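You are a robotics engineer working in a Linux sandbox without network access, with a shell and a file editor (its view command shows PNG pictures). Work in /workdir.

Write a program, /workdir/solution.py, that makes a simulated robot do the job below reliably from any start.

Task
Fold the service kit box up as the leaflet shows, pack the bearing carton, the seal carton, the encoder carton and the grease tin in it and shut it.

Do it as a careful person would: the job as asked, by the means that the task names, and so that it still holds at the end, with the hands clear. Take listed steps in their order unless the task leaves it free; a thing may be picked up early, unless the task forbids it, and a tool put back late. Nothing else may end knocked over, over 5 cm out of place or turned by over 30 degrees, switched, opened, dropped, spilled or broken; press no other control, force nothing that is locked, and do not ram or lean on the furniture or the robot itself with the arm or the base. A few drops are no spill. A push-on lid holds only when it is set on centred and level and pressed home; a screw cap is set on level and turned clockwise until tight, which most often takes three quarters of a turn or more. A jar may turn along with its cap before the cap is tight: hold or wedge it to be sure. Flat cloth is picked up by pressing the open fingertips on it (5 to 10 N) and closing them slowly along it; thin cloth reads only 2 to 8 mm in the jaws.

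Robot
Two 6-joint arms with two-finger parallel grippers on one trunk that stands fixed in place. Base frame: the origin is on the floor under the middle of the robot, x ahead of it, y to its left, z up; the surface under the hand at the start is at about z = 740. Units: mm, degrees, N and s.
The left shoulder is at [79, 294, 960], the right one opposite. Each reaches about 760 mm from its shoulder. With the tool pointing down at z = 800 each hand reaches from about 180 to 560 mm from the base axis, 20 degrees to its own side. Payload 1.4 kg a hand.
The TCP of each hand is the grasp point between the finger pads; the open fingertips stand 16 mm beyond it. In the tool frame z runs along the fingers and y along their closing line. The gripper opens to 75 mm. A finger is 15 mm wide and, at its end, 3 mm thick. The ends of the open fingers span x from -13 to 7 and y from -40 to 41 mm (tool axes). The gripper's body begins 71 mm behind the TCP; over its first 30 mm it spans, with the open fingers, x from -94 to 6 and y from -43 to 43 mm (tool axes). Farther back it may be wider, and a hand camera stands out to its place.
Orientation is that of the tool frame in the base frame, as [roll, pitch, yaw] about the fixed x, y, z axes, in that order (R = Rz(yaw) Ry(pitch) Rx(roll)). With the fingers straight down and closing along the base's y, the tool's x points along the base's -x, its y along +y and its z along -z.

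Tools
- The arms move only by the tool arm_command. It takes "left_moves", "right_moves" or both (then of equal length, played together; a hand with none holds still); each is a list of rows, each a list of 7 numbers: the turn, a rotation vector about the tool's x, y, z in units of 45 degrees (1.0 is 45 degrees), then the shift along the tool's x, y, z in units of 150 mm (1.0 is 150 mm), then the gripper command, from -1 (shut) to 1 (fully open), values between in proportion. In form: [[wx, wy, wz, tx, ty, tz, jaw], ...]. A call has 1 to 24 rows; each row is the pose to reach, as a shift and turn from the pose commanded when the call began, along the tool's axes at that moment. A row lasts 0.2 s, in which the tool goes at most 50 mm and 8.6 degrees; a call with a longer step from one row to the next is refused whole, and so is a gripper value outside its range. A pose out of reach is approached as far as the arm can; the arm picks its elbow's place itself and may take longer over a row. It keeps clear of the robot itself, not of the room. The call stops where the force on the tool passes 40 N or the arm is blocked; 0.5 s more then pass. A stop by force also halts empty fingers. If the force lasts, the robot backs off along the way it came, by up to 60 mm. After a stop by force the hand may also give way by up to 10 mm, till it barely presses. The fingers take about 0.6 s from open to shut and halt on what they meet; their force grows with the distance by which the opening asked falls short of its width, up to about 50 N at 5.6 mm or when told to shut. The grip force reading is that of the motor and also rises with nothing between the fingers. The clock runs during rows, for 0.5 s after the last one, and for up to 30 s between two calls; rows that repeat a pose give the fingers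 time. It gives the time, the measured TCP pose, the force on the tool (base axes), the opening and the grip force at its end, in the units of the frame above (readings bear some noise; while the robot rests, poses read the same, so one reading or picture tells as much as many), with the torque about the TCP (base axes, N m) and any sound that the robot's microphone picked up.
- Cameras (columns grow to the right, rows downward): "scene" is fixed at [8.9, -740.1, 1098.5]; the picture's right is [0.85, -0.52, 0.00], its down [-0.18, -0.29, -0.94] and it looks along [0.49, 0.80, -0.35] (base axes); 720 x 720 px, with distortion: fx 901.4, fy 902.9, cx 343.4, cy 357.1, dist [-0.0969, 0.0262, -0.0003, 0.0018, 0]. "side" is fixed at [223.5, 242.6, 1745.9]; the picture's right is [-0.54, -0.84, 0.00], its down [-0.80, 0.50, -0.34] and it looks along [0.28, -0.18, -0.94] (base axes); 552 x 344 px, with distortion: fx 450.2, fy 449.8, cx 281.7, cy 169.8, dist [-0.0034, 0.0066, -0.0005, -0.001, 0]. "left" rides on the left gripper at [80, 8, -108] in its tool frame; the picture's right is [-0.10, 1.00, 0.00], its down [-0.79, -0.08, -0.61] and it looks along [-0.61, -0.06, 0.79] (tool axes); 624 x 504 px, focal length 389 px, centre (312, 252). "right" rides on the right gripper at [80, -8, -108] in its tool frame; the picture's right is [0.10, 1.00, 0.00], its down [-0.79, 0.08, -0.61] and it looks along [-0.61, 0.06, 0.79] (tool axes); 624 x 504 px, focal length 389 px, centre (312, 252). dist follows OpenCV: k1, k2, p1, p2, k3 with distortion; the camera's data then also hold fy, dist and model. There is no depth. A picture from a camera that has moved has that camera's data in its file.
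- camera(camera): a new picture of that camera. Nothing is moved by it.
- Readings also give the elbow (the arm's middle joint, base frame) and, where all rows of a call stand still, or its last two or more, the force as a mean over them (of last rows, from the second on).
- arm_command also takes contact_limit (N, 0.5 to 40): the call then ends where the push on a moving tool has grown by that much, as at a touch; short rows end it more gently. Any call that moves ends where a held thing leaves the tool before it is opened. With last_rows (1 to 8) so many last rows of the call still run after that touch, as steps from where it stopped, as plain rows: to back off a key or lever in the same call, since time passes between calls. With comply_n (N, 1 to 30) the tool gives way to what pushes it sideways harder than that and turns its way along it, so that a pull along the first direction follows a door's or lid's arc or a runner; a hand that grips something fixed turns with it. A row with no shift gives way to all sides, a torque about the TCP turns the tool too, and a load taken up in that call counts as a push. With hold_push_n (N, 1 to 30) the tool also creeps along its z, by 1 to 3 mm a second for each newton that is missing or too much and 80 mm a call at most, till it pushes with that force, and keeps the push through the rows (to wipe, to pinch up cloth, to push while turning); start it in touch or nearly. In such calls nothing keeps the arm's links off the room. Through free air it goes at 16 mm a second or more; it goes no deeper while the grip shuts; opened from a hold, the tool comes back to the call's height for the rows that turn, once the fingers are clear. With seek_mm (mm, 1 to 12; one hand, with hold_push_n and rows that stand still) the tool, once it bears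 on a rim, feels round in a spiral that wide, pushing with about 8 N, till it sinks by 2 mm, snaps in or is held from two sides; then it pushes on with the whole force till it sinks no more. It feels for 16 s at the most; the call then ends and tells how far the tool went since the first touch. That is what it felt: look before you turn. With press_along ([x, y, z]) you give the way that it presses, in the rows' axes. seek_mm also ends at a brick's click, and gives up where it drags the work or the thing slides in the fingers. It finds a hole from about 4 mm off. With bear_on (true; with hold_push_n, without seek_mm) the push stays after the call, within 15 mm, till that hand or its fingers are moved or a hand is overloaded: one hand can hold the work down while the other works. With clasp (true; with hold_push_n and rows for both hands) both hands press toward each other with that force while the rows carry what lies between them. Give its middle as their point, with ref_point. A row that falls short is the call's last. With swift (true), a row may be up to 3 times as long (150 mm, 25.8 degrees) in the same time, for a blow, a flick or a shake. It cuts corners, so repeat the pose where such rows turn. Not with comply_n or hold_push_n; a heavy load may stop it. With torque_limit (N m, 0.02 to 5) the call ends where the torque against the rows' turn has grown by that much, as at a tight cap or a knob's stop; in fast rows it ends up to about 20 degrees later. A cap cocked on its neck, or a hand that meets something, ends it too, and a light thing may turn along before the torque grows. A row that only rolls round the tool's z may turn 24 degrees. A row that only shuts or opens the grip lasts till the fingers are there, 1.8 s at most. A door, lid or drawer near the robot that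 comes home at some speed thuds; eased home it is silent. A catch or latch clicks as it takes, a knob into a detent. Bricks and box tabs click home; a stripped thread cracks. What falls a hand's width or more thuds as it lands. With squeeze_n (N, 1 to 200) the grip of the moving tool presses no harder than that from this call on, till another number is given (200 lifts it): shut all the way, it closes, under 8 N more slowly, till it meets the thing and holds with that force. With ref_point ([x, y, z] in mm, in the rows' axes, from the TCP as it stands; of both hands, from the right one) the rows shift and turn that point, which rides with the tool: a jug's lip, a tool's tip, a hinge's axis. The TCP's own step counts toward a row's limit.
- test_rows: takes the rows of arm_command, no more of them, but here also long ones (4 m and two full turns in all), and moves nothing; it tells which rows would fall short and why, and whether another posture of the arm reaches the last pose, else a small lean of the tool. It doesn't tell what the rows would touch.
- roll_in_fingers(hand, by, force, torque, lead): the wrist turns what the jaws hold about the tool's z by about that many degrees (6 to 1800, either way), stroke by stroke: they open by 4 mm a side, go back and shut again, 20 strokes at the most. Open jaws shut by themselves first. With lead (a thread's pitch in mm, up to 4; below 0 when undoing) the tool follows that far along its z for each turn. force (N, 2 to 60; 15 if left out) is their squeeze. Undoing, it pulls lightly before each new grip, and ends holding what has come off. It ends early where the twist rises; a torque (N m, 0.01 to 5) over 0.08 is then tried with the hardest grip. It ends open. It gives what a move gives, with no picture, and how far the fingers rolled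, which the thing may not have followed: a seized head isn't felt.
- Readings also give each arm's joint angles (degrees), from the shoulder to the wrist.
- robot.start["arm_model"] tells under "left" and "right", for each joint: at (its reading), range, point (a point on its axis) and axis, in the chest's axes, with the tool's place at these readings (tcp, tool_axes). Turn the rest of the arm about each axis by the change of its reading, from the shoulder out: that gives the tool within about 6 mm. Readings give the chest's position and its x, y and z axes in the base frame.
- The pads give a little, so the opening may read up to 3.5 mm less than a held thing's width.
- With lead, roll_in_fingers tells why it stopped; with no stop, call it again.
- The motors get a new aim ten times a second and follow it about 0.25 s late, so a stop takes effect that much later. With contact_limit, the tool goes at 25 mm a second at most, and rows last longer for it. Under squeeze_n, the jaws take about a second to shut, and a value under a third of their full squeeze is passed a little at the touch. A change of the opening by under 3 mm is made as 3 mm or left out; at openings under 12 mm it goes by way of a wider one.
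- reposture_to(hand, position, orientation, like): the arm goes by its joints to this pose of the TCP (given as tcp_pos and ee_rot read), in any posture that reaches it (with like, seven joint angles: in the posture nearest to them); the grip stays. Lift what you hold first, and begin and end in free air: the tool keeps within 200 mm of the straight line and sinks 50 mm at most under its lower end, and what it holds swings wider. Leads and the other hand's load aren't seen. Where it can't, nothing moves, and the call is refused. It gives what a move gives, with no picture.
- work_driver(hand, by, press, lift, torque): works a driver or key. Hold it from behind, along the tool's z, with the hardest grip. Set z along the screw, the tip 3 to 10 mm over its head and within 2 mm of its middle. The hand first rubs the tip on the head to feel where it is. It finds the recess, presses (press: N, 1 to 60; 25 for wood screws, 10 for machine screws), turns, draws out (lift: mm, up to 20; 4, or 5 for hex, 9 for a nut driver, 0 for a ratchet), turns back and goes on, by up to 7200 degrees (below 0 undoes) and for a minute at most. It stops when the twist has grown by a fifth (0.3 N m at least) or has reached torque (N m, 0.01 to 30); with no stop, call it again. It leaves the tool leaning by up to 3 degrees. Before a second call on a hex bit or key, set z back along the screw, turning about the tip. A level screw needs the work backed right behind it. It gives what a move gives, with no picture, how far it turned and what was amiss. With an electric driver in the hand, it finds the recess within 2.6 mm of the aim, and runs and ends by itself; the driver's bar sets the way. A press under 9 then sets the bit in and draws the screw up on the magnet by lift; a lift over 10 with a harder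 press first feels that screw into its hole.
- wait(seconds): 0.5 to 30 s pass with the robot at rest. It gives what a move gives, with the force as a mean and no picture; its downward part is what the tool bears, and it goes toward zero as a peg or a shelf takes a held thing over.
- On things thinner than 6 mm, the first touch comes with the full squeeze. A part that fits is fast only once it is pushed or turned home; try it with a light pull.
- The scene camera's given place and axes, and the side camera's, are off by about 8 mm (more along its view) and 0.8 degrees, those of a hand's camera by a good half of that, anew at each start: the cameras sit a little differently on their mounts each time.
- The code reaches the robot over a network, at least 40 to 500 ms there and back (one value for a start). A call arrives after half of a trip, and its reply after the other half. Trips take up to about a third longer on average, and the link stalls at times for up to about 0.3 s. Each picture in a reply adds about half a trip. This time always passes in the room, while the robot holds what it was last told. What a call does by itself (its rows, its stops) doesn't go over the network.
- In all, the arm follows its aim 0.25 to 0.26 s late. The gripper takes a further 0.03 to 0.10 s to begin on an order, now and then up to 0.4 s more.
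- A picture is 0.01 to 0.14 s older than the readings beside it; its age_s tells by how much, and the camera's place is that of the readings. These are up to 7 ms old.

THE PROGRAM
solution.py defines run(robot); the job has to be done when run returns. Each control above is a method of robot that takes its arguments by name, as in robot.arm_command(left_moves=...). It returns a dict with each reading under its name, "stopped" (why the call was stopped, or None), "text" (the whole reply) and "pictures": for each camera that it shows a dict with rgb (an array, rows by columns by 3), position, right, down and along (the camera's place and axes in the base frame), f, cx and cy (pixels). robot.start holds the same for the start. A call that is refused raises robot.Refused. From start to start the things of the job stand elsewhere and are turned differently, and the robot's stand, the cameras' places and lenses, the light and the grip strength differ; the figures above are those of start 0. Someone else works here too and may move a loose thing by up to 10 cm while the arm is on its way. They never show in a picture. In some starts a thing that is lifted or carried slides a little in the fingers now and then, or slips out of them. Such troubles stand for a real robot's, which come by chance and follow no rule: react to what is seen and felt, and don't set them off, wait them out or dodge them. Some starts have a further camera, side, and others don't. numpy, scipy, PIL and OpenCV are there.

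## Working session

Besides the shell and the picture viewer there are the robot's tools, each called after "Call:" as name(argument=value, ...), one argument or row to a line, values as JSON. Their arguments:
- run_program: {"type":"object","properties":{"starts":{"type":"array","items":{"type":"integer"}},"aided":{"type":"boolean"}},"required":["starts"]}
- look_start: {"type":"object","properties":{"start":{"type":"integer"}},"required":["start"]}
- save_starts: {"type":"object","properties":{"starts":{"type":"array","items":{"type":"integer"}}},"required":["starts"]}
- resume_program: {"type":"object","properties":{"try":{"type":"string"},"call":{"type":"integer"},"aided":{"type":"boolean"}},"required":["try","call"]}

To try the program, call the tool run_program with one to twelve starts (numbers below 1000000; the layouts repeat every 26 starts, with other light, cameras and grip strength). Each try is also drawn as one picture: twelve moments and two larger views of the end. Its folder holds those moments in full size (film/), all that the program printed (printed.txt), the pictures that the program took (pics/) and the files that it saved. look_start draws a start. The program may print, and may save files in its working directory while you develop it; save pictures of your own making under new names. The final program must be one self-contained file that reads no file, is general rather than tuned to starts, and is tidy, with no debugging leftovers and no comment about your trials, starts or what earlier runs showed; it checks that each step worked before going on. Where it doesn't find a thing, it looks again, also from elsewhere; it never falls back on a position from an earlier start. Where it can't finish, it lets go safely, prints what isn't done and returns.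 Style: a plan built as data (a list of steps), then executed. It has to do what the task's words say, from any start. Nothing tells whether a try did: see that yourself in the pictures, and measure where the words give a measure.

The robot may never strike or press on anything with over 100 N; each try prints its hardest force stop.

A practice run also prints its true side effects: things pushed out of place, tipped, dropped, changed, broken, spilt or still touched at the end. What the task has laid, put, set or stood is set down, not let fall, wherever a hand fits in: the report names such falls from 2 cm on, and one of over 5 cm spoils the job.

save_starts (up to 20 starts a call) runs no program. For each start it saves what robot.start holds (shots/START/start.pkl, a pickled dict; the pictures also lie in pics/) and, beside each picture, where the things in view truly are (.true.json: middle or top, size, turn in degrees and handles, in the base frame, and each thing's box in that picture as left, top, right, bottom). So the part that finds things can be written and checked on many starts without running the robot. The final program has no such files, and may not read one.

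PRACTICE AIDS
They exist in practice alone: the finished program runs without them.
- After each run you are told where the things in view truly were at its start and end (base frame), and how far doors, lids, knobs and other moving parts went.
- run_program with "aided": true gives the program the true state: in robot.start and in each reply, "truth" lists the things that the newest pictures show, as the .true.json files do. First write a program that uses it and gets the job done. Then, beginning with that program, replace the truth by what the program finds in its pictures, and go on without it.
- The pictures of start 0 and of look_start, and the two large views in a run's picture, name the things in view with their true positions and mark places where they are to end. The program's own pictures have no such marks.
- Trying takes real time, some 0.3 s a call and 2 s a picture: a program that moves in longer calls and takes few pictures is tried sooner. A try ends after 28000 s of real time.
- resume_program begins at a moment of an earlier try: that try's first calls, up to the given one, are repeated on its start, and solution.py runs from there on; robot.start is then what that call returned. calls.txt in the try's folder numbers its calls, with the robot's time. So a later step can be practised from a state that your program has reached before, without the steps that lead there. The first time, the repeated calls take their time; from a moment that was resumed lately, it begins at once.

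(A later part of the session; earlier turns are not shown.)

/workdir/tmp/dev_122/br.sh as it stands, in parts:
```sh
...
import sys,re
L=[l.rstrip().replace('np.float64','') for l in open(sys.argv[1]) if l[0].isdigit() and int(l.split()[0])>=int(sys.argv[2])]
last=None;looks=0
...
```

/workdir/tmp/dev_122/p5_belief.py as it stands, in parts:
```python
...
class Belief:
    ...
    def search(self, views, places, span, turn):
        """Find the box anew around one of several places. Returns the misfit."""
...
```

```bash
cd /workdir; cat dev/p4_see.py | sed -n 1,110p; for s in 51 41 39 28 36; do echo == $s; grep -n "== pack\|TROUBLE\|  at \|gripped\|  set \|rake" runs/122_start$s/trace.txt | awk '/pack/{f=1} f' | cut -d: -f2- | cut -c1-110 | sed 's/np.float64//g'; done
```

```text
# ------------------------------------------------------------------ vision

@dataclass
class Camera:
    position: np.ndarray
    axes: np.ndarray  # columns: right, down, along
    focal: np.ndarray
    centre: np.ndarray
    distortion: np.ndarray

    @classmethod
    def of(cls, picture):
        u, _, v = np.linalg.svd(np.column_stack([picture[k] for k in ("right", "down", "along")]))
        return cls(np.array(picture["position"], float), u @ v, vec(picture["f"], picture.get("fy", picture["f"])),
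                   vec(picture["cx"], picture["cy"]), np.array(picture.get("dist", np.zeros(5)), float))

    def moved(self, change):
        """Shifted and turned along its own axes."""
        return replace(self, position=self.position + self.axes @ change[:3], axes=self.axes @ turned_by(change[3:]))

    def depth(self, points):
        return (points - self.position) @ self.axes[:, 2]

    def project(self, points):
        p = (points - self.position) @ self.axes
        return np.where(p[..., 2:] > 20, p[..., :2] / np.maximum(p[..., 2:], 20) * self.focal + self.centre, -1000)

    def rays(self, pixels):
        return np.concatenate([(pixels - self.centre) / self.focal, np.ones_like(pixels[..., :1])], -1) @ self.axes.T

    def shadow(self, points):
        """Where points stand in front of the table top."""
        drop = np.maximum(self.position[2] - points[:, 2:], 20)
        return (self.position + (points - self.position) * (self.position[2] - TABLE) / drop)[:, :2]


TINTS = {"card": (0.43, 0.12), "table": (-0.35, 0.04), "grey": (0.04, 0.02), "bearing carton": (-0.85, -0.2),
         "seal carton": (0.9, -0.8), "encoder carton": (-0.15, 0.95), "grease tin": (0.95, 0.65)}


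def tints(rgb):
    """Red against blue, and green against both: neither depends on the brightness."""
    r, g, b = np.log(rgb + 8).transpose(2, 0, 1)
    return np.dstack([r - b, 2 * g - r - b])


def colour_cast(tint):
    """The camera's cast, and the share of the given tints that bears it out."""
    casts = np.arange(-0.33, 0.33, 0.01)[:, None]
    card, table, grey = (np.abs(tint[:, 0] - TINTS[kind][0] - casts) < 0.04 for kind in ("card", "table", "grey"))
    k = (card.mean(1) ** 0.25 + table.mean(1) ** 0.25 + 0.5 * grey.mean(1) ** 0.25).argmax()
    offsets = np.vstack([tint[card[k]] - TINTS["card"], tint[table[k]] - TINTS["table"], np.zeros(2)])
    return np.median(offsets, 0), min(card[k].mean(), table[k].mean())


class View:
    """A picture freed of distortion. Its warmth is 1 on card, -1 on the table and 0 on grey."""

    def __init__(self, name, picture, casts):
        self.name, self.given = name, Camera.of(picture)
        rgb, c = np.ascontiguousarray(picture["rgb"]), self.given
        if c.distortion.any():
            rgb = cv2.undistort(rgb, np.array([[c.focal[0], 0, c.centre[0]], [0, c.focal[1], c.centre[1]], [0, 0, 1]]), c.distortion)
        rgb = cv2.GaussianBlur(rgb.astype(np.float32), (0, 0), 0.7)
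        tint = tints(rgb)
        self.size, self.camera = vec(rgb.shape[1], rgb.shape[0]), c
        middle = c.project(corners(range(340, 600, 4), range(-420, 421, 4), [TABLE]))
        probes = tint[::3, ::3].reshape(-1, 2) if name in HANDS else tint[tuple(middle[self.shows(middle)].T[::-1].astype(int))]
        casts[name] = max(casts.get(name, (0, -1)), colour_cast(probes), key=lambda cast: cast[1])
        tint = tint - casts[name][0]
        nearest = np.argmin([np.square(tint - t).sum(2) for t in TINTS.values()], 0)
        self.kinds = {kind: nearest == k for k, kind in enumerate(TINTS)}
        self.light = np.log(rgb.mean(2) + 8)
        self.bright = self.light > np.median(np.r_[self.light[self.kinds["table"]], 4.5]) + 0.35
        self.warmth = (tint[..., 0] - TINTS["grey"][0]) / (TINTS["card"][0] - TINTS["grey"][0])

    def evidence(self, kind):
        """1 where a kind of thing is seen, -1 where it is seen not to be, and 0 where it may be hidden."""
        return self.kinds[kind] * 1.0 - self.kinds["table"]

    def sample(self, image, pixels):
        flat, image = pixels.reshape(1, -1, 2).astype(np.float32), image.astype(np.float32)
        parts = [cv2.remap(image, flat[:, k:k + 30000], None, cv2.INTER_LINEAR)[0] for k in range(0, flat.shape[1], 30000)]
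        return np.concatenate([np.zeros(0, np.float32)] + parts).reshape(pixels.shape[:-1])

    def shows(self, pixels, margin=3):
        return ((pixels > margin) & (pixels < self.size - 1 - margin)).all(-1)

    def from_above(self, image, xs, ys):
        """An image laid on the table top."""
        return self.sample(image, self.camera.project(np.stack(np.meshgrid(xs, ys, TABLE, indexing="ij"), -1)[:, :, 0]))


def locate(sights, solids, centre, yaws, span, cell):
    """The place and yaw at which a shape covers the most evidence, and the share of it that the best sight bears out.
    A sight is a view and its evidence. A solid is a weight and the corners of a convex part, given from the shape's foot."""
    shadows = [[[view.camera.shadow(corners @ rot(EZ, yaw).T + vec(*centre, TABLE)) - centre for _, corners in solids]
                for yaw in yaws] for view, _ in sights]
    totals, shares, slack = 0, 0, int(span / cell)
    for (view, evidence), outlines in zip(sights, shadows):
        half = int(min(max(np.abs(o).max() for parts in outlines for o in parts), 500) / cell) + 1
        steps = cell * np.arange(-half - slack, half + slack + 1)
        ground, scores = view.from_above(evidence, centre[0] + steps, centre[1] + steps), []
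        for parts in outlines:
            shape = np.zeros((2 * half + 1,) * 2, np.float32)
            for (weight, _), outline in zip(solids, parts):
                corners = (8 * (outline[:, ::-1] / cell + half)).round().astype(np.int32)
                cv2.fillConvexPoly(shape, cv2.convexHull(corners), weight, shift=3)
== 51
891 == pack bearing carton [('right', [180, 30, (44.0)], 0.0), ('right', [270, 30], 1.8)]
898   gripped 43.4 44.0 [ 369. -450.  752.] [-0.5 -0.3  0.9]
905   set 43.4 [-2. -3.  9.] [-2.3 -0.4  6.3]
908 TROUBLE pack bearing carton Trouble('it is not seen in the box')
940 TROUBLE pack bearing carton Trouble('it is not found')
972 TROUBLE pack bearing carton Trouble('it is not found')
1004 TROUBLE pack bearing carton Trouble('it is not found')
1036 TROUBLE pack bearing carton Trouble('it is not found')
1068 TROUBLE pack bearing carton Trouble('it is not found')
== 41
944 == pack bearing carton [('right', [180, 30, (44.0)], 0.0), ('right', [270, 30], 2.1)]
951   gripped 43.5 44.0 [ 546. -230.  753.] [ 1.3 -0.5  0. ]
957   set 43.5 [-4. -3.  6.] [-9.6 -4.1  5.6]
960 TROUBLE pack bearing carton Trouble('it is not seen in the box')
976 == pack bearing carton [('right', [270, 30, (44.0)], 0.0), ('right', [270, 30], 2.1)]
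979 TROUBLE pack bearing carton Trouble('it is not where it was')
995 == pack bearing carton [('right', [270, 30, (44.0)], 0.0), ('right', [270, 30], 2.2)]
998 TROUBLE pack bearing carton Trouble('it is not where it was')
1014 == pack bearing carton [('right', [270, 30, (44.0)], 0.0), ('right', [270, 30], 2.7)]
1017 TROUBLE pack bearing carton Trouble('it is not where it was')
1033 == pack bearing carton [('right', [270, 30, (44.0)], 0.0), ('right', [270, 30], 3.7)]
1036 TROUBLE pack bearing carton Trouble('it is not where it was')
1052 == pack bearing carton [('right', [270, 15, (44.0)], 0.0), ('right', [270, 15], 6.0)]
1061   gripped 0.0 44.0 [523. -71. 799.] [-5.5 -5.3 26.4]
1061 TROUBLE pack bearing carton Trouble('the fingers did not close on it')
1090 == pack seal carton [('right', [180, 15, (46.0)], 0.0), ('right', [270, 15], 1.5)]
1099   gripped 45.0 50.0 [ 458. -415.  752.] [ 0.8 -0.4 -0.1]
1106   set 45.0 [-3. -2.  7.] [2.8 1.3 4.4]
1109   at [ 36. -26.   8.]
1115 TROUBLE pack encoder carton Trouble('it is out of reach')
1131 TROUBLE pack encoder carton Trouble('it is out of reach')
1147 TROUBLE pack encoder carton Trouble('it is out of reach')
1163 TROUBLE pack encoder carton Trouble('it is out of reach')
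1179 TROUBLE pack encoder carton Trouble('it is out of reach')
1195 TROUBLE pack encoder carton Trouble('it is out of reach')
== 39
915 == pack bearing carton [('right', [270, 30, (44.0)], 0.0), ('right', [270, 30], 2.8)]
923   gripped 44.0 44.0 [ 578. -256.  751.] [0.3 0.  1.2]
930   set 43.7 [-2. -5.  7.] [-1.5 -0.5  4.1]
933 TROUBLE pack bearing carton Trouble('it is not seen in the box')
949 == pack bearing carton [('left', [180, 30, (44.0)], 0.0), ('left', [90, 30], 1.8)]
958   gripped 43.4 44.0 [506. -18. 754.] [1.4 0.2 1.7]
965   set 43.4 [-4.  4.  5.] [1.  0.7 5.8]
968   at [-29. -28.   8.]
987 == pack seal carton [('right', [180, 48, (46.0)], 0.0), ('right', [270, 40], 2.8)]
996   gripped 0.0 50.0 [ 724. -262.  751.] [ 1.2 -0.2  0.2]
996 TROUBLE pack seal carton Trouble('the fingers did not close on it')
1012 == pack seal carton [('right', [180, 40, (46.0)], 0.0), ('right', [270, 40], 2.8)]
1020   gripped 45.1 50.0 [ 685. -190.  752.] [-1.6  0.1  0.3]
1026   set 44.8 [-2. -1.  7.] [7.4 2.6 5.2]
1029 TROUBLE pack seal carton Trouble('it is not seen in the box')
1045 == pack seal carton [('left', [105, 40, (50.0)], 0.0), ('left', [90, 40], 3.0)]
1054   gripped 45.6 50.0 [524.   2. 754.] [-2.1  1.4  0.7]
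1060   set 45.4 [-5.  4.  5.] [-4.1  1.8  5.7]
1063   at [ 36. -19.   8.]
1069 == pack encoder carton [('left', [180, 15, (46.0)], 0.0), ('left', [90, 15], 1.6)]
1077   gripped 45.6 46.0 [452. 498. 750.] [-1.3  0.4 -0.2]
1084   set 45.9 [ 0.  1. 20.] [-0.9  2.5  9.4]
1087   at [-36.  23.  10.]
1093 == pack grease tin [('left', [135, 30, (46.0)], 0.0), ('left', [90, 30], 2.4)]
1102   gripped 44.8 46.0 [326. 424. 752.] [-0.2 -0.3  0.1]
1108   set 44.8 [-3.  1. 10.] [-0.8 -0.2  7.3]
1111   at [40. 32.  9.]
== 28
788 == pack bearing carton [('right', [180, 30, (44.0)], 0.0), ('right', [270, 30], 1.9)]
795   gripped 43.5 44.0 [ 423. -495.  753.] [-0.2 -0.1  0.6]
802   set 43.4 [-3. -2.  8.] [-2.7 -1.6  4.9]
805 TROUBLE pack bearing carton Trouble('it is not seen in the box')
825 == pack bearing carton [('left', [180, 30, (44.0)], 0.0), ('left', [90, 30], 1.8)]
832   gripped 43.5 44.0 [482. -26. 754.] [ 2.1 -1.5  0.7]
838   set 43.5 [-5.  4.  6.] [ 0.5 -1.1  8.7]
841   at [-28. -25.   8.]
861 == pack seal carton [('right', [180, 30, (46.0)], 0.0), ('right', [270, 30], 1.5)]
870   gripped 44.9 50.0 [ 620. -386.  752.] [-1.8  0.2  2. ]
876   set 44.9 [-3. -3.  6.] [5.6 2.7 4.1]
879   at [35. -5.  8.]
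885 == pack encoder carton [('left', [180, 15, (46.0)], 0.0), ('left', [90, 15], 1.7)]
893   gripped 45.4 46.0 [456. 405. 751.] [ 0.1 -0.4  0.5]
900   set 45.6 [ 1.  1. 22.] [-0.5  1.6 10.3]
903   at [-36.  20.  10.]
909 == pack grease tin [('left', [165, 30, (46.0)], 0.0), ('left', [90, 15], 1.6)]
916   gripped 44.9 46.0 [610. 315. 753.] [-1.4  0.3  1.2]
922   set 44.9 [-5.  3. 12.] [-5.1  4.8  5.8]
925   at [38. 41.  9.]
== 36
791 == pack bearing carton [('right', [270, 40, (44.0)], 0.0), ('right', [90, 30], 1.9)]
800   gripped 43.5 44.0 [ 680. -133.  752.] [-2.8 -1.   0.2]
807   set 43.5 [-6. -5.  8.] [1.9 0.7 6.2]
810   at [-34. -25.   8.]
816 == pack encoder carton [('left', [180, 30, (46.0)], 0.0), ('left', [270, 30], 2.2)]
825   gripped 0.0 46.0 [572. 448. 752.] [1.5 0.8 1.7]
825 TROUBLE pack encoder carton Trouble('the fingers did not close on it')
841 == pack encoder carton [('left', [180, 15, (46.0)], 0.0), ('left', [270, 15], 1.7)]
843 TROUBLE pack encoder carton Trouble('it has moved')
859 == pack encoder carton [('left', [180, 30, (46.0)], 0.0), ('left', [0, 30], 2.7)]
861 TROUBLE pack encoder carton Trouble('it has moved')
877 == pack encoder carton [('left', [180, 15, (46.0)], 0.0), ('left', [270, 15], 2.0)]
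879 TROUBLE pack encoder carton Trouble('it has moved')
895 == pack encoder carton [('left', [180, 30, (46.0)], 0.0), ('left', [270, 30], 2.6)]
897 TROUBLE pack encoder carton Trouble('it has moved')
913 == pack encoder carton [('left', [180, 15, (46.0)], 0.0), ('left', [270, 15], 1.9)]
921   gripped 45.6 46.0 [516. 507. 750.] [ 0.3 -0.8 -0.1]
927   set 45.6 [-3.  3.  3.] [-1.  -0.7  5.9]
930   at [-37.  36.  10.]
936 == pack grease tin [('left', [195, 15, (46.0)], 0.0), ('left', [270, 15], 1.9)]
944   gripped 44.8 46.0 [450. 412. 751.] [ 0.6  0.4 -0.1]
950   set 44.8 [-4.  4.  4.] [-0.6  1.4  6.1]
955   at [44. 33.  9.]
981 TROUBLE shut lid Trouble('the box does not look as it should')
1099 TROUBLE shut lid Trouble('it did not stay shut')
1226 TROUBLE shut lid Trouble('it did not stay shut')
1342 TROUBLE shut lid Trouble('it did not stay shut')
```

```bash
cd /workdir; bash dev/br.sh 122_start36 | cut -c1-250; bash dev/br.sh 122_start41 560 | cut -c1-220; cat dev/replay.py; cat tmp/t5.py
```

```text
18 pinch top  (L,(-16,-1,15),40,1.5) -> 1 @384,49,204  t=80
31 pinch top  (L,(-16,-1,15),40,1.6) -> -1(+11) @383,49,204 to=-1(+11) in=12(-12) t=106
47 pinch top  (L,(-16,-1,15),40,1.6) -> -1(+17) @383,49,204 to=-1(+17) in=19(-19) t=132
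63 pinch side+  (L,(55,1,15),40,2.1) -> 12 @382,47,204 to=-1(+17) in=19(-19) t=161
79 pinch side+  (L,(55,1,15),40,2.1) -> 21 @380,47,204 to=-1(+17) in=19(-19) t=188
95 pinch side+  (L,(55,1,15),40,2.3) -> 30 @379,46,204 to=-1(+17) in=19(-19) t=216
112 fold side+  (L,(55,1,15),0.5) -> 65 @379,47,204 to=-1(+17) in=19(-19) t=243
132 pinch side-  (L,(-55,-1,0),52,3.2) -> 20 @379,47,204 to=-1(+17) in=19(-19) t=269
148 pinch side-  (L,(-55,-1,0),52,3.2) -> 36 @378,45,204 to=-1(+17) in=19(-19) t=297
165 fold side-  (L,(-55,-1,0),0.7) -> 68 @376,44,205 to=-1(+17) in=19(-19) t=328
186 press side+  (R,(55,-1,42),1.9),(L,(-0.0),-40,0.3) -> 79/0/0 @375,44,205 to=-1(+17) in=19(-19) t=366
209 press side+  (R,(-28,-1,42),1.6),(L,(-0.0),-97,0.6) -> 83/0/0 @376,43,205 to=0(+17) in=19(-19) t=403
230 press side-  (L,(-55,-1,42),2.3),(R,(0.0),40,0.6) -> 81/0/0 @377,44,205 to=0(+17) in=19(-19) t=446
252 press side-  (L,(-55,-1,42),2.3),(R,(0.0),40,0.6) -> 83/0/0 {275 awkward twist front ear+ 20.0 to [380. 160.] 195.0} @381,156,195 to=0(+17) in=19(-19) t=529
287 twist front ear+  (L,(-1,0),25,2.6),(R,45,160,0.2) -> 90/83 @381,157,196 to=0(+17) in=19(-19) t=566
306 twist front ear-  (L,(1,15),0,1.9),(R,45,160,0.2) -> 90/84 @380,157,196 to=0(+17) in=19(-19) t=610
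324 twist back ear+  (R,(-1,15),25,3.7),(L,-45,-97,0.3) -> 89/83 {342 awkward twist back ear- 20.0 to [355. 160.] 195.0} @355,161,195 to=0(+17) in=19(-19) t=696
356 twist back ear-  (L,(1,0),25,4.2),(R,45,230,0.5) -> 84/83 @356,160,195 to=0(+17) in=19(-19) t=733
375 twist back ear-  (L,(1,15),0,2.3),(R,45,230,0.2) -> 93/83 @357,160,195 to=0(+17) in=19(-19) t=781
394 curl top  (L,(-15,-1,8),1.5),(R,15,20,1.9) -> 0/0(+38) @357,161,195 to=0(+38) in=39(-39) t=820
412 hoist front  (L,(15,-1,-8),2.6),(R,15,20,2.0) -> 30(-4)/1(+47) {431 awkward roll inner 20.0 to [405. 160.] 180.0} @404,160,180 to=1(+46) in=44(-44) t=932
443 roll inner  (L,(40,-1,32),4.7),(R,15,20,2.2) -> {471 ! stopped in row 2 (left hand): the held thing left the tool; the commanded pose is now the} {471 ! let up left [-20. -3. -13.] [-5. 2. 3.]} {471 ! let up right [-33. -46. -74.] [ 3. 2. -1.]} {
503 pinch wing-  (R,(205,-1,-10),52,4.2) -> 21 @332,-154,195  t=1104
520 pinch wing-  (R,(205,-1,-10),52,4.3) -> 35 @332,-155,194  t=1132
537 fold wing-  (R,(228,-1,0),0.9) -> 67 @331,-156,194  t=1162
557 fold wing-  (R,(205,-1,0),0.7) -> {573 ! stopped in row 1 (right hand): the held thing left the tool; the commanded pose is now th} {573 ! let up right [-87. -3. -54.] [-0. 0. 2.]} 93 {579 awkward pinch wing+ 20.0 to [ 355. -160.] 195.0} @351,-15
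591 pinch wing+  (R,(250,1,15),40,1.3) -> 11 @349,-156,194  t=1273
608 pinch wing+  (R,(250,1,15),40,1.4) -> 22 @349,-155,194  t=1300
625 pinch wing+  (R,(250,1,15),40,1.4) -> 28 @349,-155,194  t=1326
641 fold wing+  (R,(250,1,15),0.5) -> {655 ! stopped in row 1 (right hand): the held thing left the tool; the commanded pose is now th} {655 ! let up right [ 35. 10. -39.] [ 3. -1. 1.]} 63(+22) @350,-152,194 w+=63(+22) t=1358
664 pinch flap  (R,(30,1,15),52,1.4) -> 20 @354,-149,196 w+=63(+22) t=1391
681 pinch flap  (R,(30,1,15),52,1.6) -> 35 @354,-147,197 w+=63(+22) t=1419
697 fold flap  (R,(30,1,15),0.4) -> 68 88 92 @353,-141,196 w+=63(+21) t=1470
725 peel back  (R,(25,1,15),55,0.2),(L,(0,-1,0),0.6) -> 19/0 {750 awkward raise back 20.0 to [355. 40.] 180.0} @353,39,180 w+=63(+21) t=1569
762 raise back  (R,(0,1,25),1.0),(L,(-40,-1,0),0.9) -> 35/0 @353,43,179 w+=63(+21) t=1612
791 pack bearing carton  (R,270,40,(44.0),0.0),(R,90,30,1.9) -> @353,43,179 w+=63(+21) t=1658
816 pack encoder carton  (L,180,30,(46.0),0.0),(L,270,30,2.2) -> {825 TROUBLE pack encoder carton Trouble('the fingers did not close on it')} @353,41,179 w+=63(+21) t=1699
841 pack encoder carton  (L,180,15,(46.0),0.0),(L,270,15,1.7) -> {843 TROUBLE pack encoder carton Trouble('it has moved')} @352,40,179 w+=63(+21) t=1728
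859 pack encoder carton  (L,180,30,(46.0),0.0),(L,0,30,2.7) -> {861 TROUBLE pack encoder carton Trouble('it has moved')} @352,39,179 w+=63(+21) t=1759
877 pack encoder carton  (L,180,15,(46.0),0.0),(L,270,15,2.0) -> {879 TROUBLE pack encoder carton Trouble('it has moved')} @352,38,179 w+=63(+21) t=1789
895 pack encoder carton  (L,180,30,(46.0),0.0),(L,270,30,2.6) -> {897 TROUBLE pack encoder carton Trouble('it has moved')} @352,39,179 w+=63(+21) t=1817
913 pack encoder carton  (L,180,15,(46.0),0.0),(L,270,15,1.9) -> @354,37,179 w+=63(+21) t=1856
936 pack grease tin  (L,195,15,(46.0),0.0),(L,270,15,1.9) -> @353,40,179 w+=63(+21) t=1890
957 shut lid  (R,(0,1,10),0.5),(L,,0.1) -> 91(-58)/43(-43) LOST@981 {981 TROUBLE shut lid Trouble('the box does not look as it should')} 46/23 @357,54,176 w+=52(+32) t=1962
993 shut lid  (R,(0,1,10),0.3),(L,,0.2) -> 90(-5)/47(+7) 89/56 79(-7) 85(+7)/62(-5) 76(-3) 85(+11)/68(-8) 66(-8) 85(+9)/72(-8) 81(-8) 62/52 81(-23) {1099 TROUBLE shut lid Trouble('it did not stay shut')} 51/46 {1111 awkward shut lid 20.0 to [380. 120
1124 shut lid  (R,(0,1,10),0.2),(L,,0.1) -> 85/71 85/72 81 86/74 81(-4) 86/73 81(-4) 86(+3)/74 81(-9) 62/52 81(-16) {1226 TROUBLE shut lid Trouble('it did not stay shut')} 51(+3)/46 @380,168,196 be+=89(-6) in=103(-5) w-=91(+5) fl=81(-16) t=2411
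1238 shut lid  (R,(0,1,10),0.2),(L,,0.3) -> 85/72 86(+4)/74(-3) 81(-11) 86(+3)/73(-7) 81(-18) 85(+8)/71(-8) 81 85(+5)/73(-7) 81(-36) 60(+3)/51(-3) 81(-18) {1342 TROUBLE shut lid Trouble('it did not stay shut')} 51(+3)/46 @379,226,200 be+=89(-6) to=76
1354 shut lid  (R,(0,1,10),0.3),(L,,1.6) -> 85(+6)/73(-7) 86(+8)/77(-11) 81 90(+3)/86 90/83 {1412 LEFT []} @380,236,203 be+=90(-6) to=76(+5) in=103(-6) ba=90 li=83 w-=89(+7) w+=-7(+28) fl=95(-14) t=2720
 28(-4)/3(+48) @430,-117,-14 to=3(+48) in=44(-44) t=1055
565 roll inner  (R,(-40,1,-8),4.1),(L,-15,45,1.8) -> {594 ! stopped in row 1 (right hand): the held thing left the tool; the commanded pose is now th} {594 ! let up left [-50. 41. -70.] [ 0. 1. -0.]} {594 ! let up right 
632 pinch wing+  (L,(228,-1,15),52,1.2) -> 18 @482,-43,44  t=1218
648 pinch wing+  (L,(228,-1,15),52,1.2) -> 32 @482,-43,44  t=1240
664 fold wing+  (L,(205,-1,15),0.4) -> {678 ! stopped in row 1 (left hand): the held thing left the tool; the commanded pose is now the} {678 ! let up left [-52. -4. -50.] [ 1. 1. -0.]} 58(+8) @476,-56,46 w+=58(+8) t=126
685 fold wing+  (L,(205,-1,15),0.9) -> 89 {705 awkward pinch wing- 20.0 to [555. 0.] 15.0} @556,-1,15  t=1332
718 pinch wing-  (L,(205,1,30),40,1.8) -> 12(-3) @554,-2,15  t=1354
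734 pinch wing-  (L,(205,1,30),40,1.9) -> 21(-3) @554,-2,15  t=1379
751 pinch wing-  (L,(205,1,30),40,2.0) -> 25(-3) @551,-1,16  t=1403
767 pinch wing-  (L,(205,1,30),40,2.3) -> 30 @550,-0,16  t=1427
783 fold wing-  (L,(205,1,42),1.3) -> {796 ! stopped in row 2 (left hand): the held thing left the tool; the commanded pose is now the} {796 ! let up left [ 11. 30. -56.] [1. 1. 3.]} 60 {805 awkward fold wing- 20.0 to [5
818 fold wing-  (L,(205,1,42),1.5) -> 72 @533,1,15  t=1518
838 fold wing-  (L,(205,1,42),1.4) -> 88 @533,2,15  t=1544
858 fold flap  (L,(-30,-1,15),0.3) -> 68 92 87 @531,4,15  t=1585
887 peel back  (L,(25,-1,42),55,0.6),(R,(-40,1,42),0.8) -> 19/0 @532,3,16  t=1629
913 raise back  (L,(0,-1,10),0.6),(R,(-40,1,15),0.5) -> 33/-0 @532,-0,16  t=1667
944 pack bearing carton  (R,180,30,(44.0),0.0),(R,270,30,2.1) -> {960 TROUBLE pack bearing carton Trouble('it is not seen in the box')} @533,-1,16  t=1712
976 pack bearing carton  (R,270,30,(44.0),0.0),(R,270,30,2.1) -> {979 TROUBLE pack bearing carton Trouble('it is not where it was')} @533,-0,16  t=1735
995 pack bearing carton  (R,270,30,(44.0),0.0),(R,270,30,2.2) -> {998 TROUBLE pack bearing carton Trouble('it is not where it was')} @533,-0,16  t=1758
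1014 pack bearing carton  (R,270,30,(44.0),0.0),(R,270,30,2.7) -> {1017 TROUBLE pack bearing carton Trouble('it is not where it was')} @533,0,16  t=1782
1033 pack bearing carton  (R,270,30,(44.0),0.0),(R,270,30,3.7) -> {1036 TROUBLE pack bearing carton Trouble('it is not where it was')} @533,0,16  t=1804
1052 pack bearing carton  (R,270,15,(44.0),0.0),(R,270,15,6.0) -> {1061 TROUBLE pack bearing carton Trouble('the fingers did not close on it')} {1077 awkward pack seal carton 20.0 to [430. 0.] 15.0} @430,2,15 to=93(-12) 
1090 pack seal carton  (R,180,15,(46.0),0.0),(R,270,15,1.5) -> {1115 TROUBLE pack encoder carton Trouble('it is out of reach')} {1131 TROUBLE pack encoder carton Trouble('it is out of reach')} {1147 TROUBLE pack encoder 
"""Offline replay of a try's pictures."""
import sys,glob,pickle,os,time,cv2,numpy as np
sys.path.insert(0,'/workdir/dev')
for f in ['p1_math','p1b_shape','p2_robot','p3_box','p4_see','p5_belief','p5b_find','p6_plan']+sorted(os.path.basename(p)[:-3] for p in glob.glob('/workdir/dev/p7*.py'))+['dbg','x3']: exec(compile(open(f'/workdir/dev/{f}.py').read(),f,'exec'))
import util
np.set_printoptions(precision=1,suppress=True,linewidth=190)
class Replay:
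    Refused=ValueError
    def __init__(s,run):
        s.dir=glob.glob(f'/workdir/runs/{run}')[0]; s.log={e[0]:e for e in pickle.load(open(s.dir+'/log.pkl','rb'))}; s.n=min(s.log)-1
        files=sorted((f for f in glob.glob(s.dir+'/pics/*.png') if not os.path.basename(f).startswith('000_')),key=lambda f:int(os.path.basename(f).split('_')[0]))
        cams=[n for n,e in s.log.items() if e[1]=='camera']; s.files=dict(zip(cams[::-1],files[::-1]))
        i=int(s.dir.split('start')[1].split('_')[0]); s.start=util.load(i%26); s.start['truth']=list(util.truth(i%26).values())
        for c in list(s.start['pictures']):
            if os.path.exists(f'{s.dir}/pics/000_{c}.png'): s.start['pictures'][c]=util.loadpic(f'{s.dir}/pics/000_{c}.png')
    def pic(s,n):
        c,p=next(iter(s.log[n][3].items())); assert c in s.files[n]; return c,dict(p,rgb=cv2.imread(s.files[n])[...,::-1].copy())
    def arm_command(s,**k): s.n+=1; return s.log[s.n][2]
    def camera(s,camera):
        n=s.n+1
        if n in s.log and s.log[n][1]=='camera' and camera in s.log[n][3]: s.n=n
        else:
            n=[m for m in s.files if camera in s.log[m][3] and abs(m-s.n)<=4 and all(s.log[j][1]=='camera' for j in range(min(m,s.n),max(m,s.n)+1))]
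            if not n: raise Trouble('no such picture: '+camera)
            n=n[0]
        return dict(s.log[n][2],pictures=dict([s.pic(n)]))
    def job(s):
        os.chdir('/workdir/tmp'); spy=Spy(s); j=Job(spy); j.spy=spy; return j
def overlay(v,box,colour=(255,0,255),im=None):
    if im is None: im=picture_of(v)
    panels,places,pixel,normal,_=edge_lines(v,box); ok=box.first_hit(v.camera.position,placed(box,panels,places)-v.camera.position)>.99
    for p in pixel[ok]: cv2.circle(im,tuple((p*8).astype(int)),7,colour,-1,cv2.LINE_AA,3)
    return im
_init=View.__init__
def _keep(s,name,picture,casts): _init(s,name,picture,casts); s.raw=picture['rgb']
View.__init__=_keep
def picture_of(v):
    c=v.given; im=np.ascontiguousarray(v.raw).copy()
    return cv2.undistort(im,np.array([[c.focal[0],0,c.centre[0]],[0,c.focal[1],c.centre[1]],[0,0,1]]),c.distortion) if c.distortion.any() else im
def crop(v,box,im,size=(624,504)):
    if v.name in HANDS: return im
    p=v.camera.project(box.outline()); c=(p.min(0)+p.max(0))/2; z=min(size/(np.ptp(p,axis=0)+30)); return cv2.warpAffine(im,np.array([[z,0,size[0]/2-z*c[0]],[0,z,size[1]/2-z*c[1]]]),size)
from snaps import sheet
exec(open('/workdir/dev/replay.py').read())
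def show(run,ns,out,cols=3,w=520):
    R=Replay(run); ims=[]
    for n in ns:
        k=max(int(f.split('_')[-1][:-4]) for f in glob.glob(R.dir+'/look_*.pkl') if int(f.split('_')[-1][:-4])<n)
        d,cams,kw,T,n1=pickle.load(open(f'{R.dir}/look_{k}.pkl','rb')); j=R.job(); set_state(j,d); R.n=k
        vs=[j.belief.view(c) for c in dict.fromkeys(cams+('scene',)*bool(kw.get('folds')))]
        pre=[overlay(v,j.box,(0,0,255)) for v in vs]
        m=j.belief.follow(vs,kw.get('folds') or {},2)
        print(n,cams,kw,m,[agreement(v,j.box) for v in vs])
        ims+=[crop(v,j.box,overlay(v,j.box,im=p)) for v,p in zip(vs,pre)]
    sheet(ims,out,cols,w)
if __name__=='__main__':
    show(sys.argv[1],[int(a) for a in sys.argv[2:]],'/workdir/tmp/o.png')
```

View /workdir/runs/122_start36/film.png

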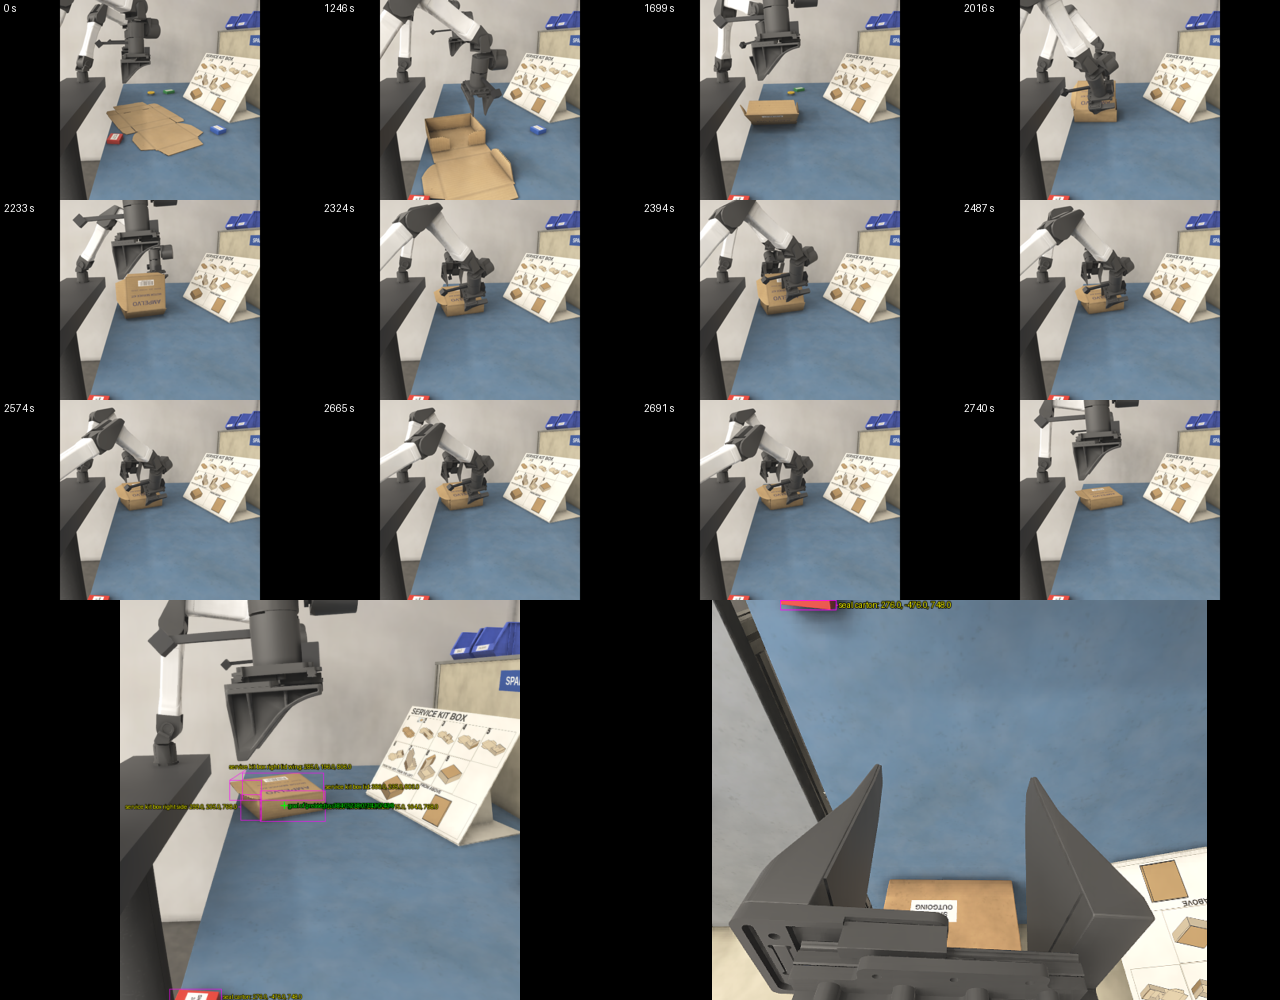

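```bash
cd /workdir; sed -n '/^641 /,/^664 /p' runs/122_start36/trace.txt | cut -c1-200 | sed -E 's/ (lfe|rfe|lbe|rbe|wt|iw|fw|ls|rs|s-|s\+|fe-|fe\+|be-|be\+|fr|to|in)=[0-9]+(\([-+0-9]+\))?//g'; n=$(grep "look r w+" runs/122_start36/trace.txt | tail -1 | cut -d' ' -f1); echo $n; python3 tmp/t5.py 122_start36 $n; cat tmp/t8.py; sed -n 110,210p dev/p4_see.py
```

```text
641 == fold wing+ [('right', (250, 1, 15), 0.5)]
643 look r  [[1, 0, 0]] [(76, 2)] box 349,-155,194 d(-1,4,0.1) w-=93 w+=28  t=1333/2604/0.8
650    stand out (55,-1) in (-20,-3) ph1 w75 S0 [-2, 0, 9] 19mm 4° | [0, 0, 0] rlw=28 llw=93 @350,-159,-166
651    at w57.3 out (41,-3) in (-18,-3) ph0 w59 S5 [-1, 0, 13] 35mm 6° | [0, 0, -1] rlw=29 llw=93 @350,-159,-166
652    at w50.5 out (35,8) in (-14,-3) ph13 w50 S0 [-4, -2, 15] 23mm 3° | [-1, -1, 1] rlw=47 llw=93 @350,-159,-166
653    at w40.8 out (28,16) in (-8,-2) ph27 w41 S3 [-5, -2, 14] 35mm 6° | [0, 0, 0] rlw=57 llw=93 @351,-158,-165
654    at w28.7 out (16,24) in (-7,4) ph40 w30 S10 [-2, -4, 16] 56mm 10° | [-1, -1, 0] rlw=75 llw=93 @352,-156,-165
655    ! stopped in row 1 (right hand): the held thing left the tool; the commanded pose is now the measured one
655    ! let up right [ 35.  10. -39.] [ 3. -1.  1.]
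656    at w19.3 out (-9,11) in (-25,-1) ph37 w19 S0 [-2, -2, 10] 44mm 9° | [1, 0, 1] rlw=108 llw=93 @354,-152,-164
657    at w13.8 out (-14,6) in (-24,-1) ph37 w12 S0 [-5, -2, 12] 43mm 9° | [0, 0, 0] rlw=117 llw=93 @354,-152,-164
658    at w13.8 out (-13,7) in (-24,-1) ph38 w14 S0 [-4, -2, 12] 45mm 9° | [0, 0, 0] rlw=114 llw=93 @354,-152,-164
662 look r w+ [[0, 2, 0]] [(33, 26), (83, 118), (507, 0)] box 350,-152,194 d(-4,0,-2.8) w-=93 w+=63(+22)  t=1358/2655/6.6
662 CHECKPOINT 662
664 == pinch flap [('right', [(30, 1, 15), 52], 1.4)]
662
662 ('right',) {'folds': {'wing+': (np.float64(23.458833085592907), 110)}} 0.39080459770114945 [(32, 32), (112, 70)]
exec(open('/workdir/dev/replay.py').read())
run,n=sys.argv[1],int(sys.argv[2])
R=Replay(run)
k=max(int(f.split('_')[-1][:-4]) for f in glob.glob(R.dir+'/look_*.pkl') if int(f.split('_')[-1][:-4])<n)
d,cams,kw,T,n1=pickle.load(open(f'{R.dir}/look_{k}.pkl','rb')); j=R.job(); set_state(j,d); R.n=k
vs=[j.belief.view(c) for c in dict.fromkeys(cams+('scene',)*bool(kw.get('folds')))]
folds=kw['folds']; b=j.belief
b.loosen(BLOCK["place"], (8,8,3))
for v in vs: b.fit(v,without=family(*named(folds)))
b.refresh(vs)
name=named(folds)[0]; A=np.arange(-5,111,10.)
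print(folds,b.box.angles[name]); print(A)
for v in vs: print(v.name,likeness(v,[b.box.folded({name:a}) for a in A],edges_of(family(name))))
sheet([crop(v,j.box,overlay(v,j.box)) for v in vs],'/workdir/tmp/o.png',4,420)
                cv2.fillConvexPoly(shape, cv2.convexHull(corners), weight, shift=3)
            scores.append(cv2.matchTemplate(ground, shape, cv2.TM_CCORR) / np.abs(shape).sum())
        totals, shares = totals + np.array(scores), np.maximum(shares, scores)
    off = np.hypot(*np.mgrid[-slack:slack + 1, -slack:slack + 1]) * cell
    k, i, j = np.unravel_index((totals - 2e-5 * off).argmax(), totals.shape)
    return centre + cell * (vec(i, j) - slack), yaws[k], shares[k, i, j]


def placed(box, panels, places):
    frames = box.frames()
    r, t = (np.array([frames[n][k] for n in PANELS]) for k in (0, 1))
    return apply(r[panels], places) + t[panels]


def edge_lines(view, box, chosen=np.s_[:]):
    """Points on the corners of the panels' edges that lie in a picture: panel, place on the blank,
    pixel, the normal there that points away from the panel, and how many pixels a millimetre of the edge takes."""
    panels, along = np.tile(EDGE_PANEL[chosen], 2), np.tile(EDGE_ALONG[chosen], (2, 1))
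    lift = np.repeat([EZ, -EZ], len(panels) // 2, axis=0) * CARD / 2
    places = np.tile(EDGE_PLACE[chosen], (2, 1)) + lift
    pixel, ahead, inner = (view.camera.project(placed(box, panels, p))
                           for p in (places, places + along, places - 0.3 * lift - 0.5 * np.cross(along, EZ)))
    scale = np.maximum(np.linalg.norm(ahead - pixel, axis=1), 1e-6)
    normal = (ahead - pixel)[:, ::-1] * (1, -1) / scale[:, None]
    normal *= np.sign(((pixel - inner) * normal).sum(1))[:, None]
    keep = view.shows(pixel)
    return panels[keep], places[keep], pixel[keep], normal[keep], scale[keep]


def outline(view, box, chosen=np.s_[:]):
    """Those of the edge points beyond which no more of the box is seen."""
    panels, places, pixel, normal, _ = edge_lines(view, box, chosen)
    beyond = view.camera.rays(pixel + vec(1.2, 3, 5)[:, None, None] * normal)
    keep = np.isinf(box.first_hit(view.camera.position, beyond)).all(0)
    return panels[keep], places[keep], pixel[keep], normal[keep]


def match_outline(view, box, reach, chosen):
    """Pair points of the model's outline with the nearest step from card to table colour."""
    panels, places, pixel, normal = outline(view, box, chosen)
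    steps = np.arange(-reach - 3, reach + 3.1, 0.5)
    lines = pixel[:, None] + steps[:, None] * normal[:, None]
    warmth = view.sample(view.warmth, lines)
    inside, outside = warmth[:, :-12], warmth[:, 12:]
    drop = (warmth[:, 4:-8] - warmth[:, 8:-4]) * (inside > 0.4) * (outside < -0.5) * view.shows(lines[:, 6:-6])
    best = (drop * (1 - 0.5 * np.abs(steps[6:-6]) / reach)).argmax(1)
    rows = np.arange(len(best))
    keep = drop[rows, best] > 0.45
    near = np.clip(best[:, None] + np.arange(-3, 4), 0, drop.shape[1] - 1)
    weight = np.maximum(drop[rows[:, None], near], 1e-6) ** 2
    found = pixel + normal * ((steps[6:-6][near] * weight).sum(1) / weight.sum(1))[:, None]
    return panels[keep], places[keep], found[keep], normal[keep]


def agreement(view, box):
    """How many points of the model's outline have card inside and table outside, and how many have the same on both sides."""
    _, _, pixel, normal = outline(view, box)
    inside, outside = (view.sample(view.evidence("card"), pixel + d * normal) for d in (-3.5, 3.5))
    return int((inside - outside > 1.5).sum()), int((inside * outside > 0.5).sum())


def likeness(view, boxes, chosen):
    """How well each of several boxes, which differ in the chosen edges, explains a picture:
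    its outline is to hold card and no table, and where it shows an edge the picture is to have one."""
    camera, lines = view.camera, [edge_lines(view, box, chosen) for box in boxes]
    pixels = np.concatenate([pixel for _, _, pixel, _, _ in lines])
    if len(pixels) < 20:
        return np.zeros(len(boxes))
    low, high, card = pixels.min(0) - 3, pixels.max(0) + 3, view.evidence("card")
    grid = low + (high - low) * (np.arange(3000)[:, None] * (0.7548777, 0.5698403) % 1)
    rays, worth, scores = camera.rays(grid), view.sample(card, grid) * np.prod(high - low) / len(grid) / 60, []
    for box, (panels, places, pixel, normal, scale) in zip(boxes, lines):
        across = pixel[:, None] + np.arange(-4, 4.1)[:, None] * normal[:, None]
        patch = across + np.linspace(-2.5, 2.5, 6)[:, None, None, None] * (normal[:, ::-1] * (1, -1) * scale[:, None])[:, None]
        light, warmth = (view.sample(image, patch).mean(0) for image in (view.light, view.warmth))
        contrast = (np.abs(light[:, 4:8] - light[:, 1:5]) + 0.15 * np.abs(warmth[:, 4:8] - warmth[:, 1:5])).max(1)
        shown = box.first_hit(camera.position, placed(box, panels, places) - camera.position) > 0.99
        shown &= np.abs(view.sample(card, across[:, ::8])).min(1) > 0.5
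        edges = np.clip(contrast / 0.07 - 1, -1, 1.5) * shown * np.minimum(scale, 3) / 3
        scores.append(edges.sum() + worth[np.isfinite(box.first_hit(camera.position, rays))].sum())
    return np.array(scores)


def fingertips(view, expected):
    """The tips of the open fingers, where they stand out against card or table."""
    found = []
    for x, y in expected.astype(int):
        window = np.s_[y - 36:y + 70, x - 40:x + 40]
        finger = (np.abs(view.warmth[window]) < 0.55).astype(np.uint8)
        finger = cv2.morphologyEx(finger, cv2.MORPH_OPEN, np.ones((5, 5)))
        labels = cv2.connectedComponents(finger)[1]
        finger = labels == np.bincount(labels[-1], weights=finger[-1]).argmax()
        widths = finger.sum(1)
        top = (widths > 0).argmax()
        if 3 < top < 68 and 10 <= widths[top + 8] <= 21 and 22 <= widths[top + 24] <= 38:
            found.append(vec(x - 40 + np.nonzero(finger[top:top + 4])[1].mean(), y - 36 + top))
    return np.array(found) if len(found) == 2 else None
```

View /workdir/tmp/o.png

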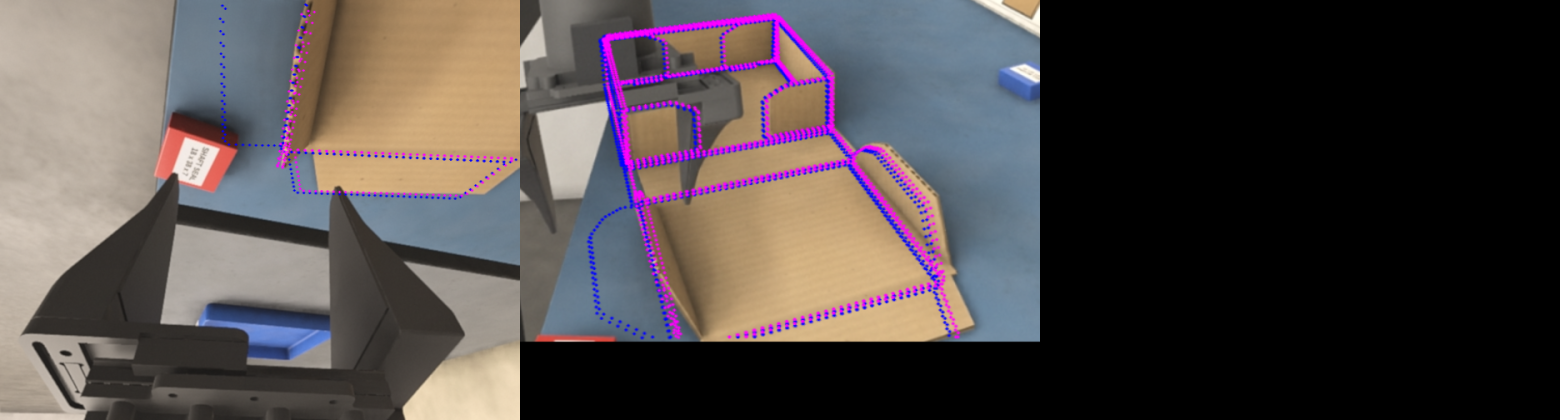

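```bash
cd /workdir; python3 - <<'E'
import glob,re
rows=[]
for f in sorted(glob.glob('runs/12[12]_start*/trace.txt')):
    for l in open(f):
        if ' look ' in l and 'LOST' not in l:
            m=re.search(r'\[(\(\d+, \d+\)(, )?)+\]',l); ag=eval(m[0]); d=re.search(r' d\((\S+),(\S+),(\S+)\)',l)
            w=max(b/(a+b+40) for a,b in ag); tot=sum(b for a,b in ag)/(sum(a+b for a,b in ag)+15)
            errs=[x for x in re.findall(r'(\S+=-?\d+\([+-]\d\d\))',l) if x[:2] not in('to','in')]
            rows.append((w,tot,f.split('/')[1],l.split()[0],ag,d and d[3],errs))
import numpy as np
W=np.array([r[0] for r in rows]); print(len(W),[(t,int((W>t).sum())) for t in(.05,.1,.15,.2,.25,.3)])
for r in sorted(rows,key=lambda r:-r[0])[:45]: print('%.2f %.2f'%r[:2],*r[2:])
E
```

```text
Traceback (most recent call last):
  File "<stdin>", line 6, in <module>
TypeError: 'NoneType' object is not subscriptable
```

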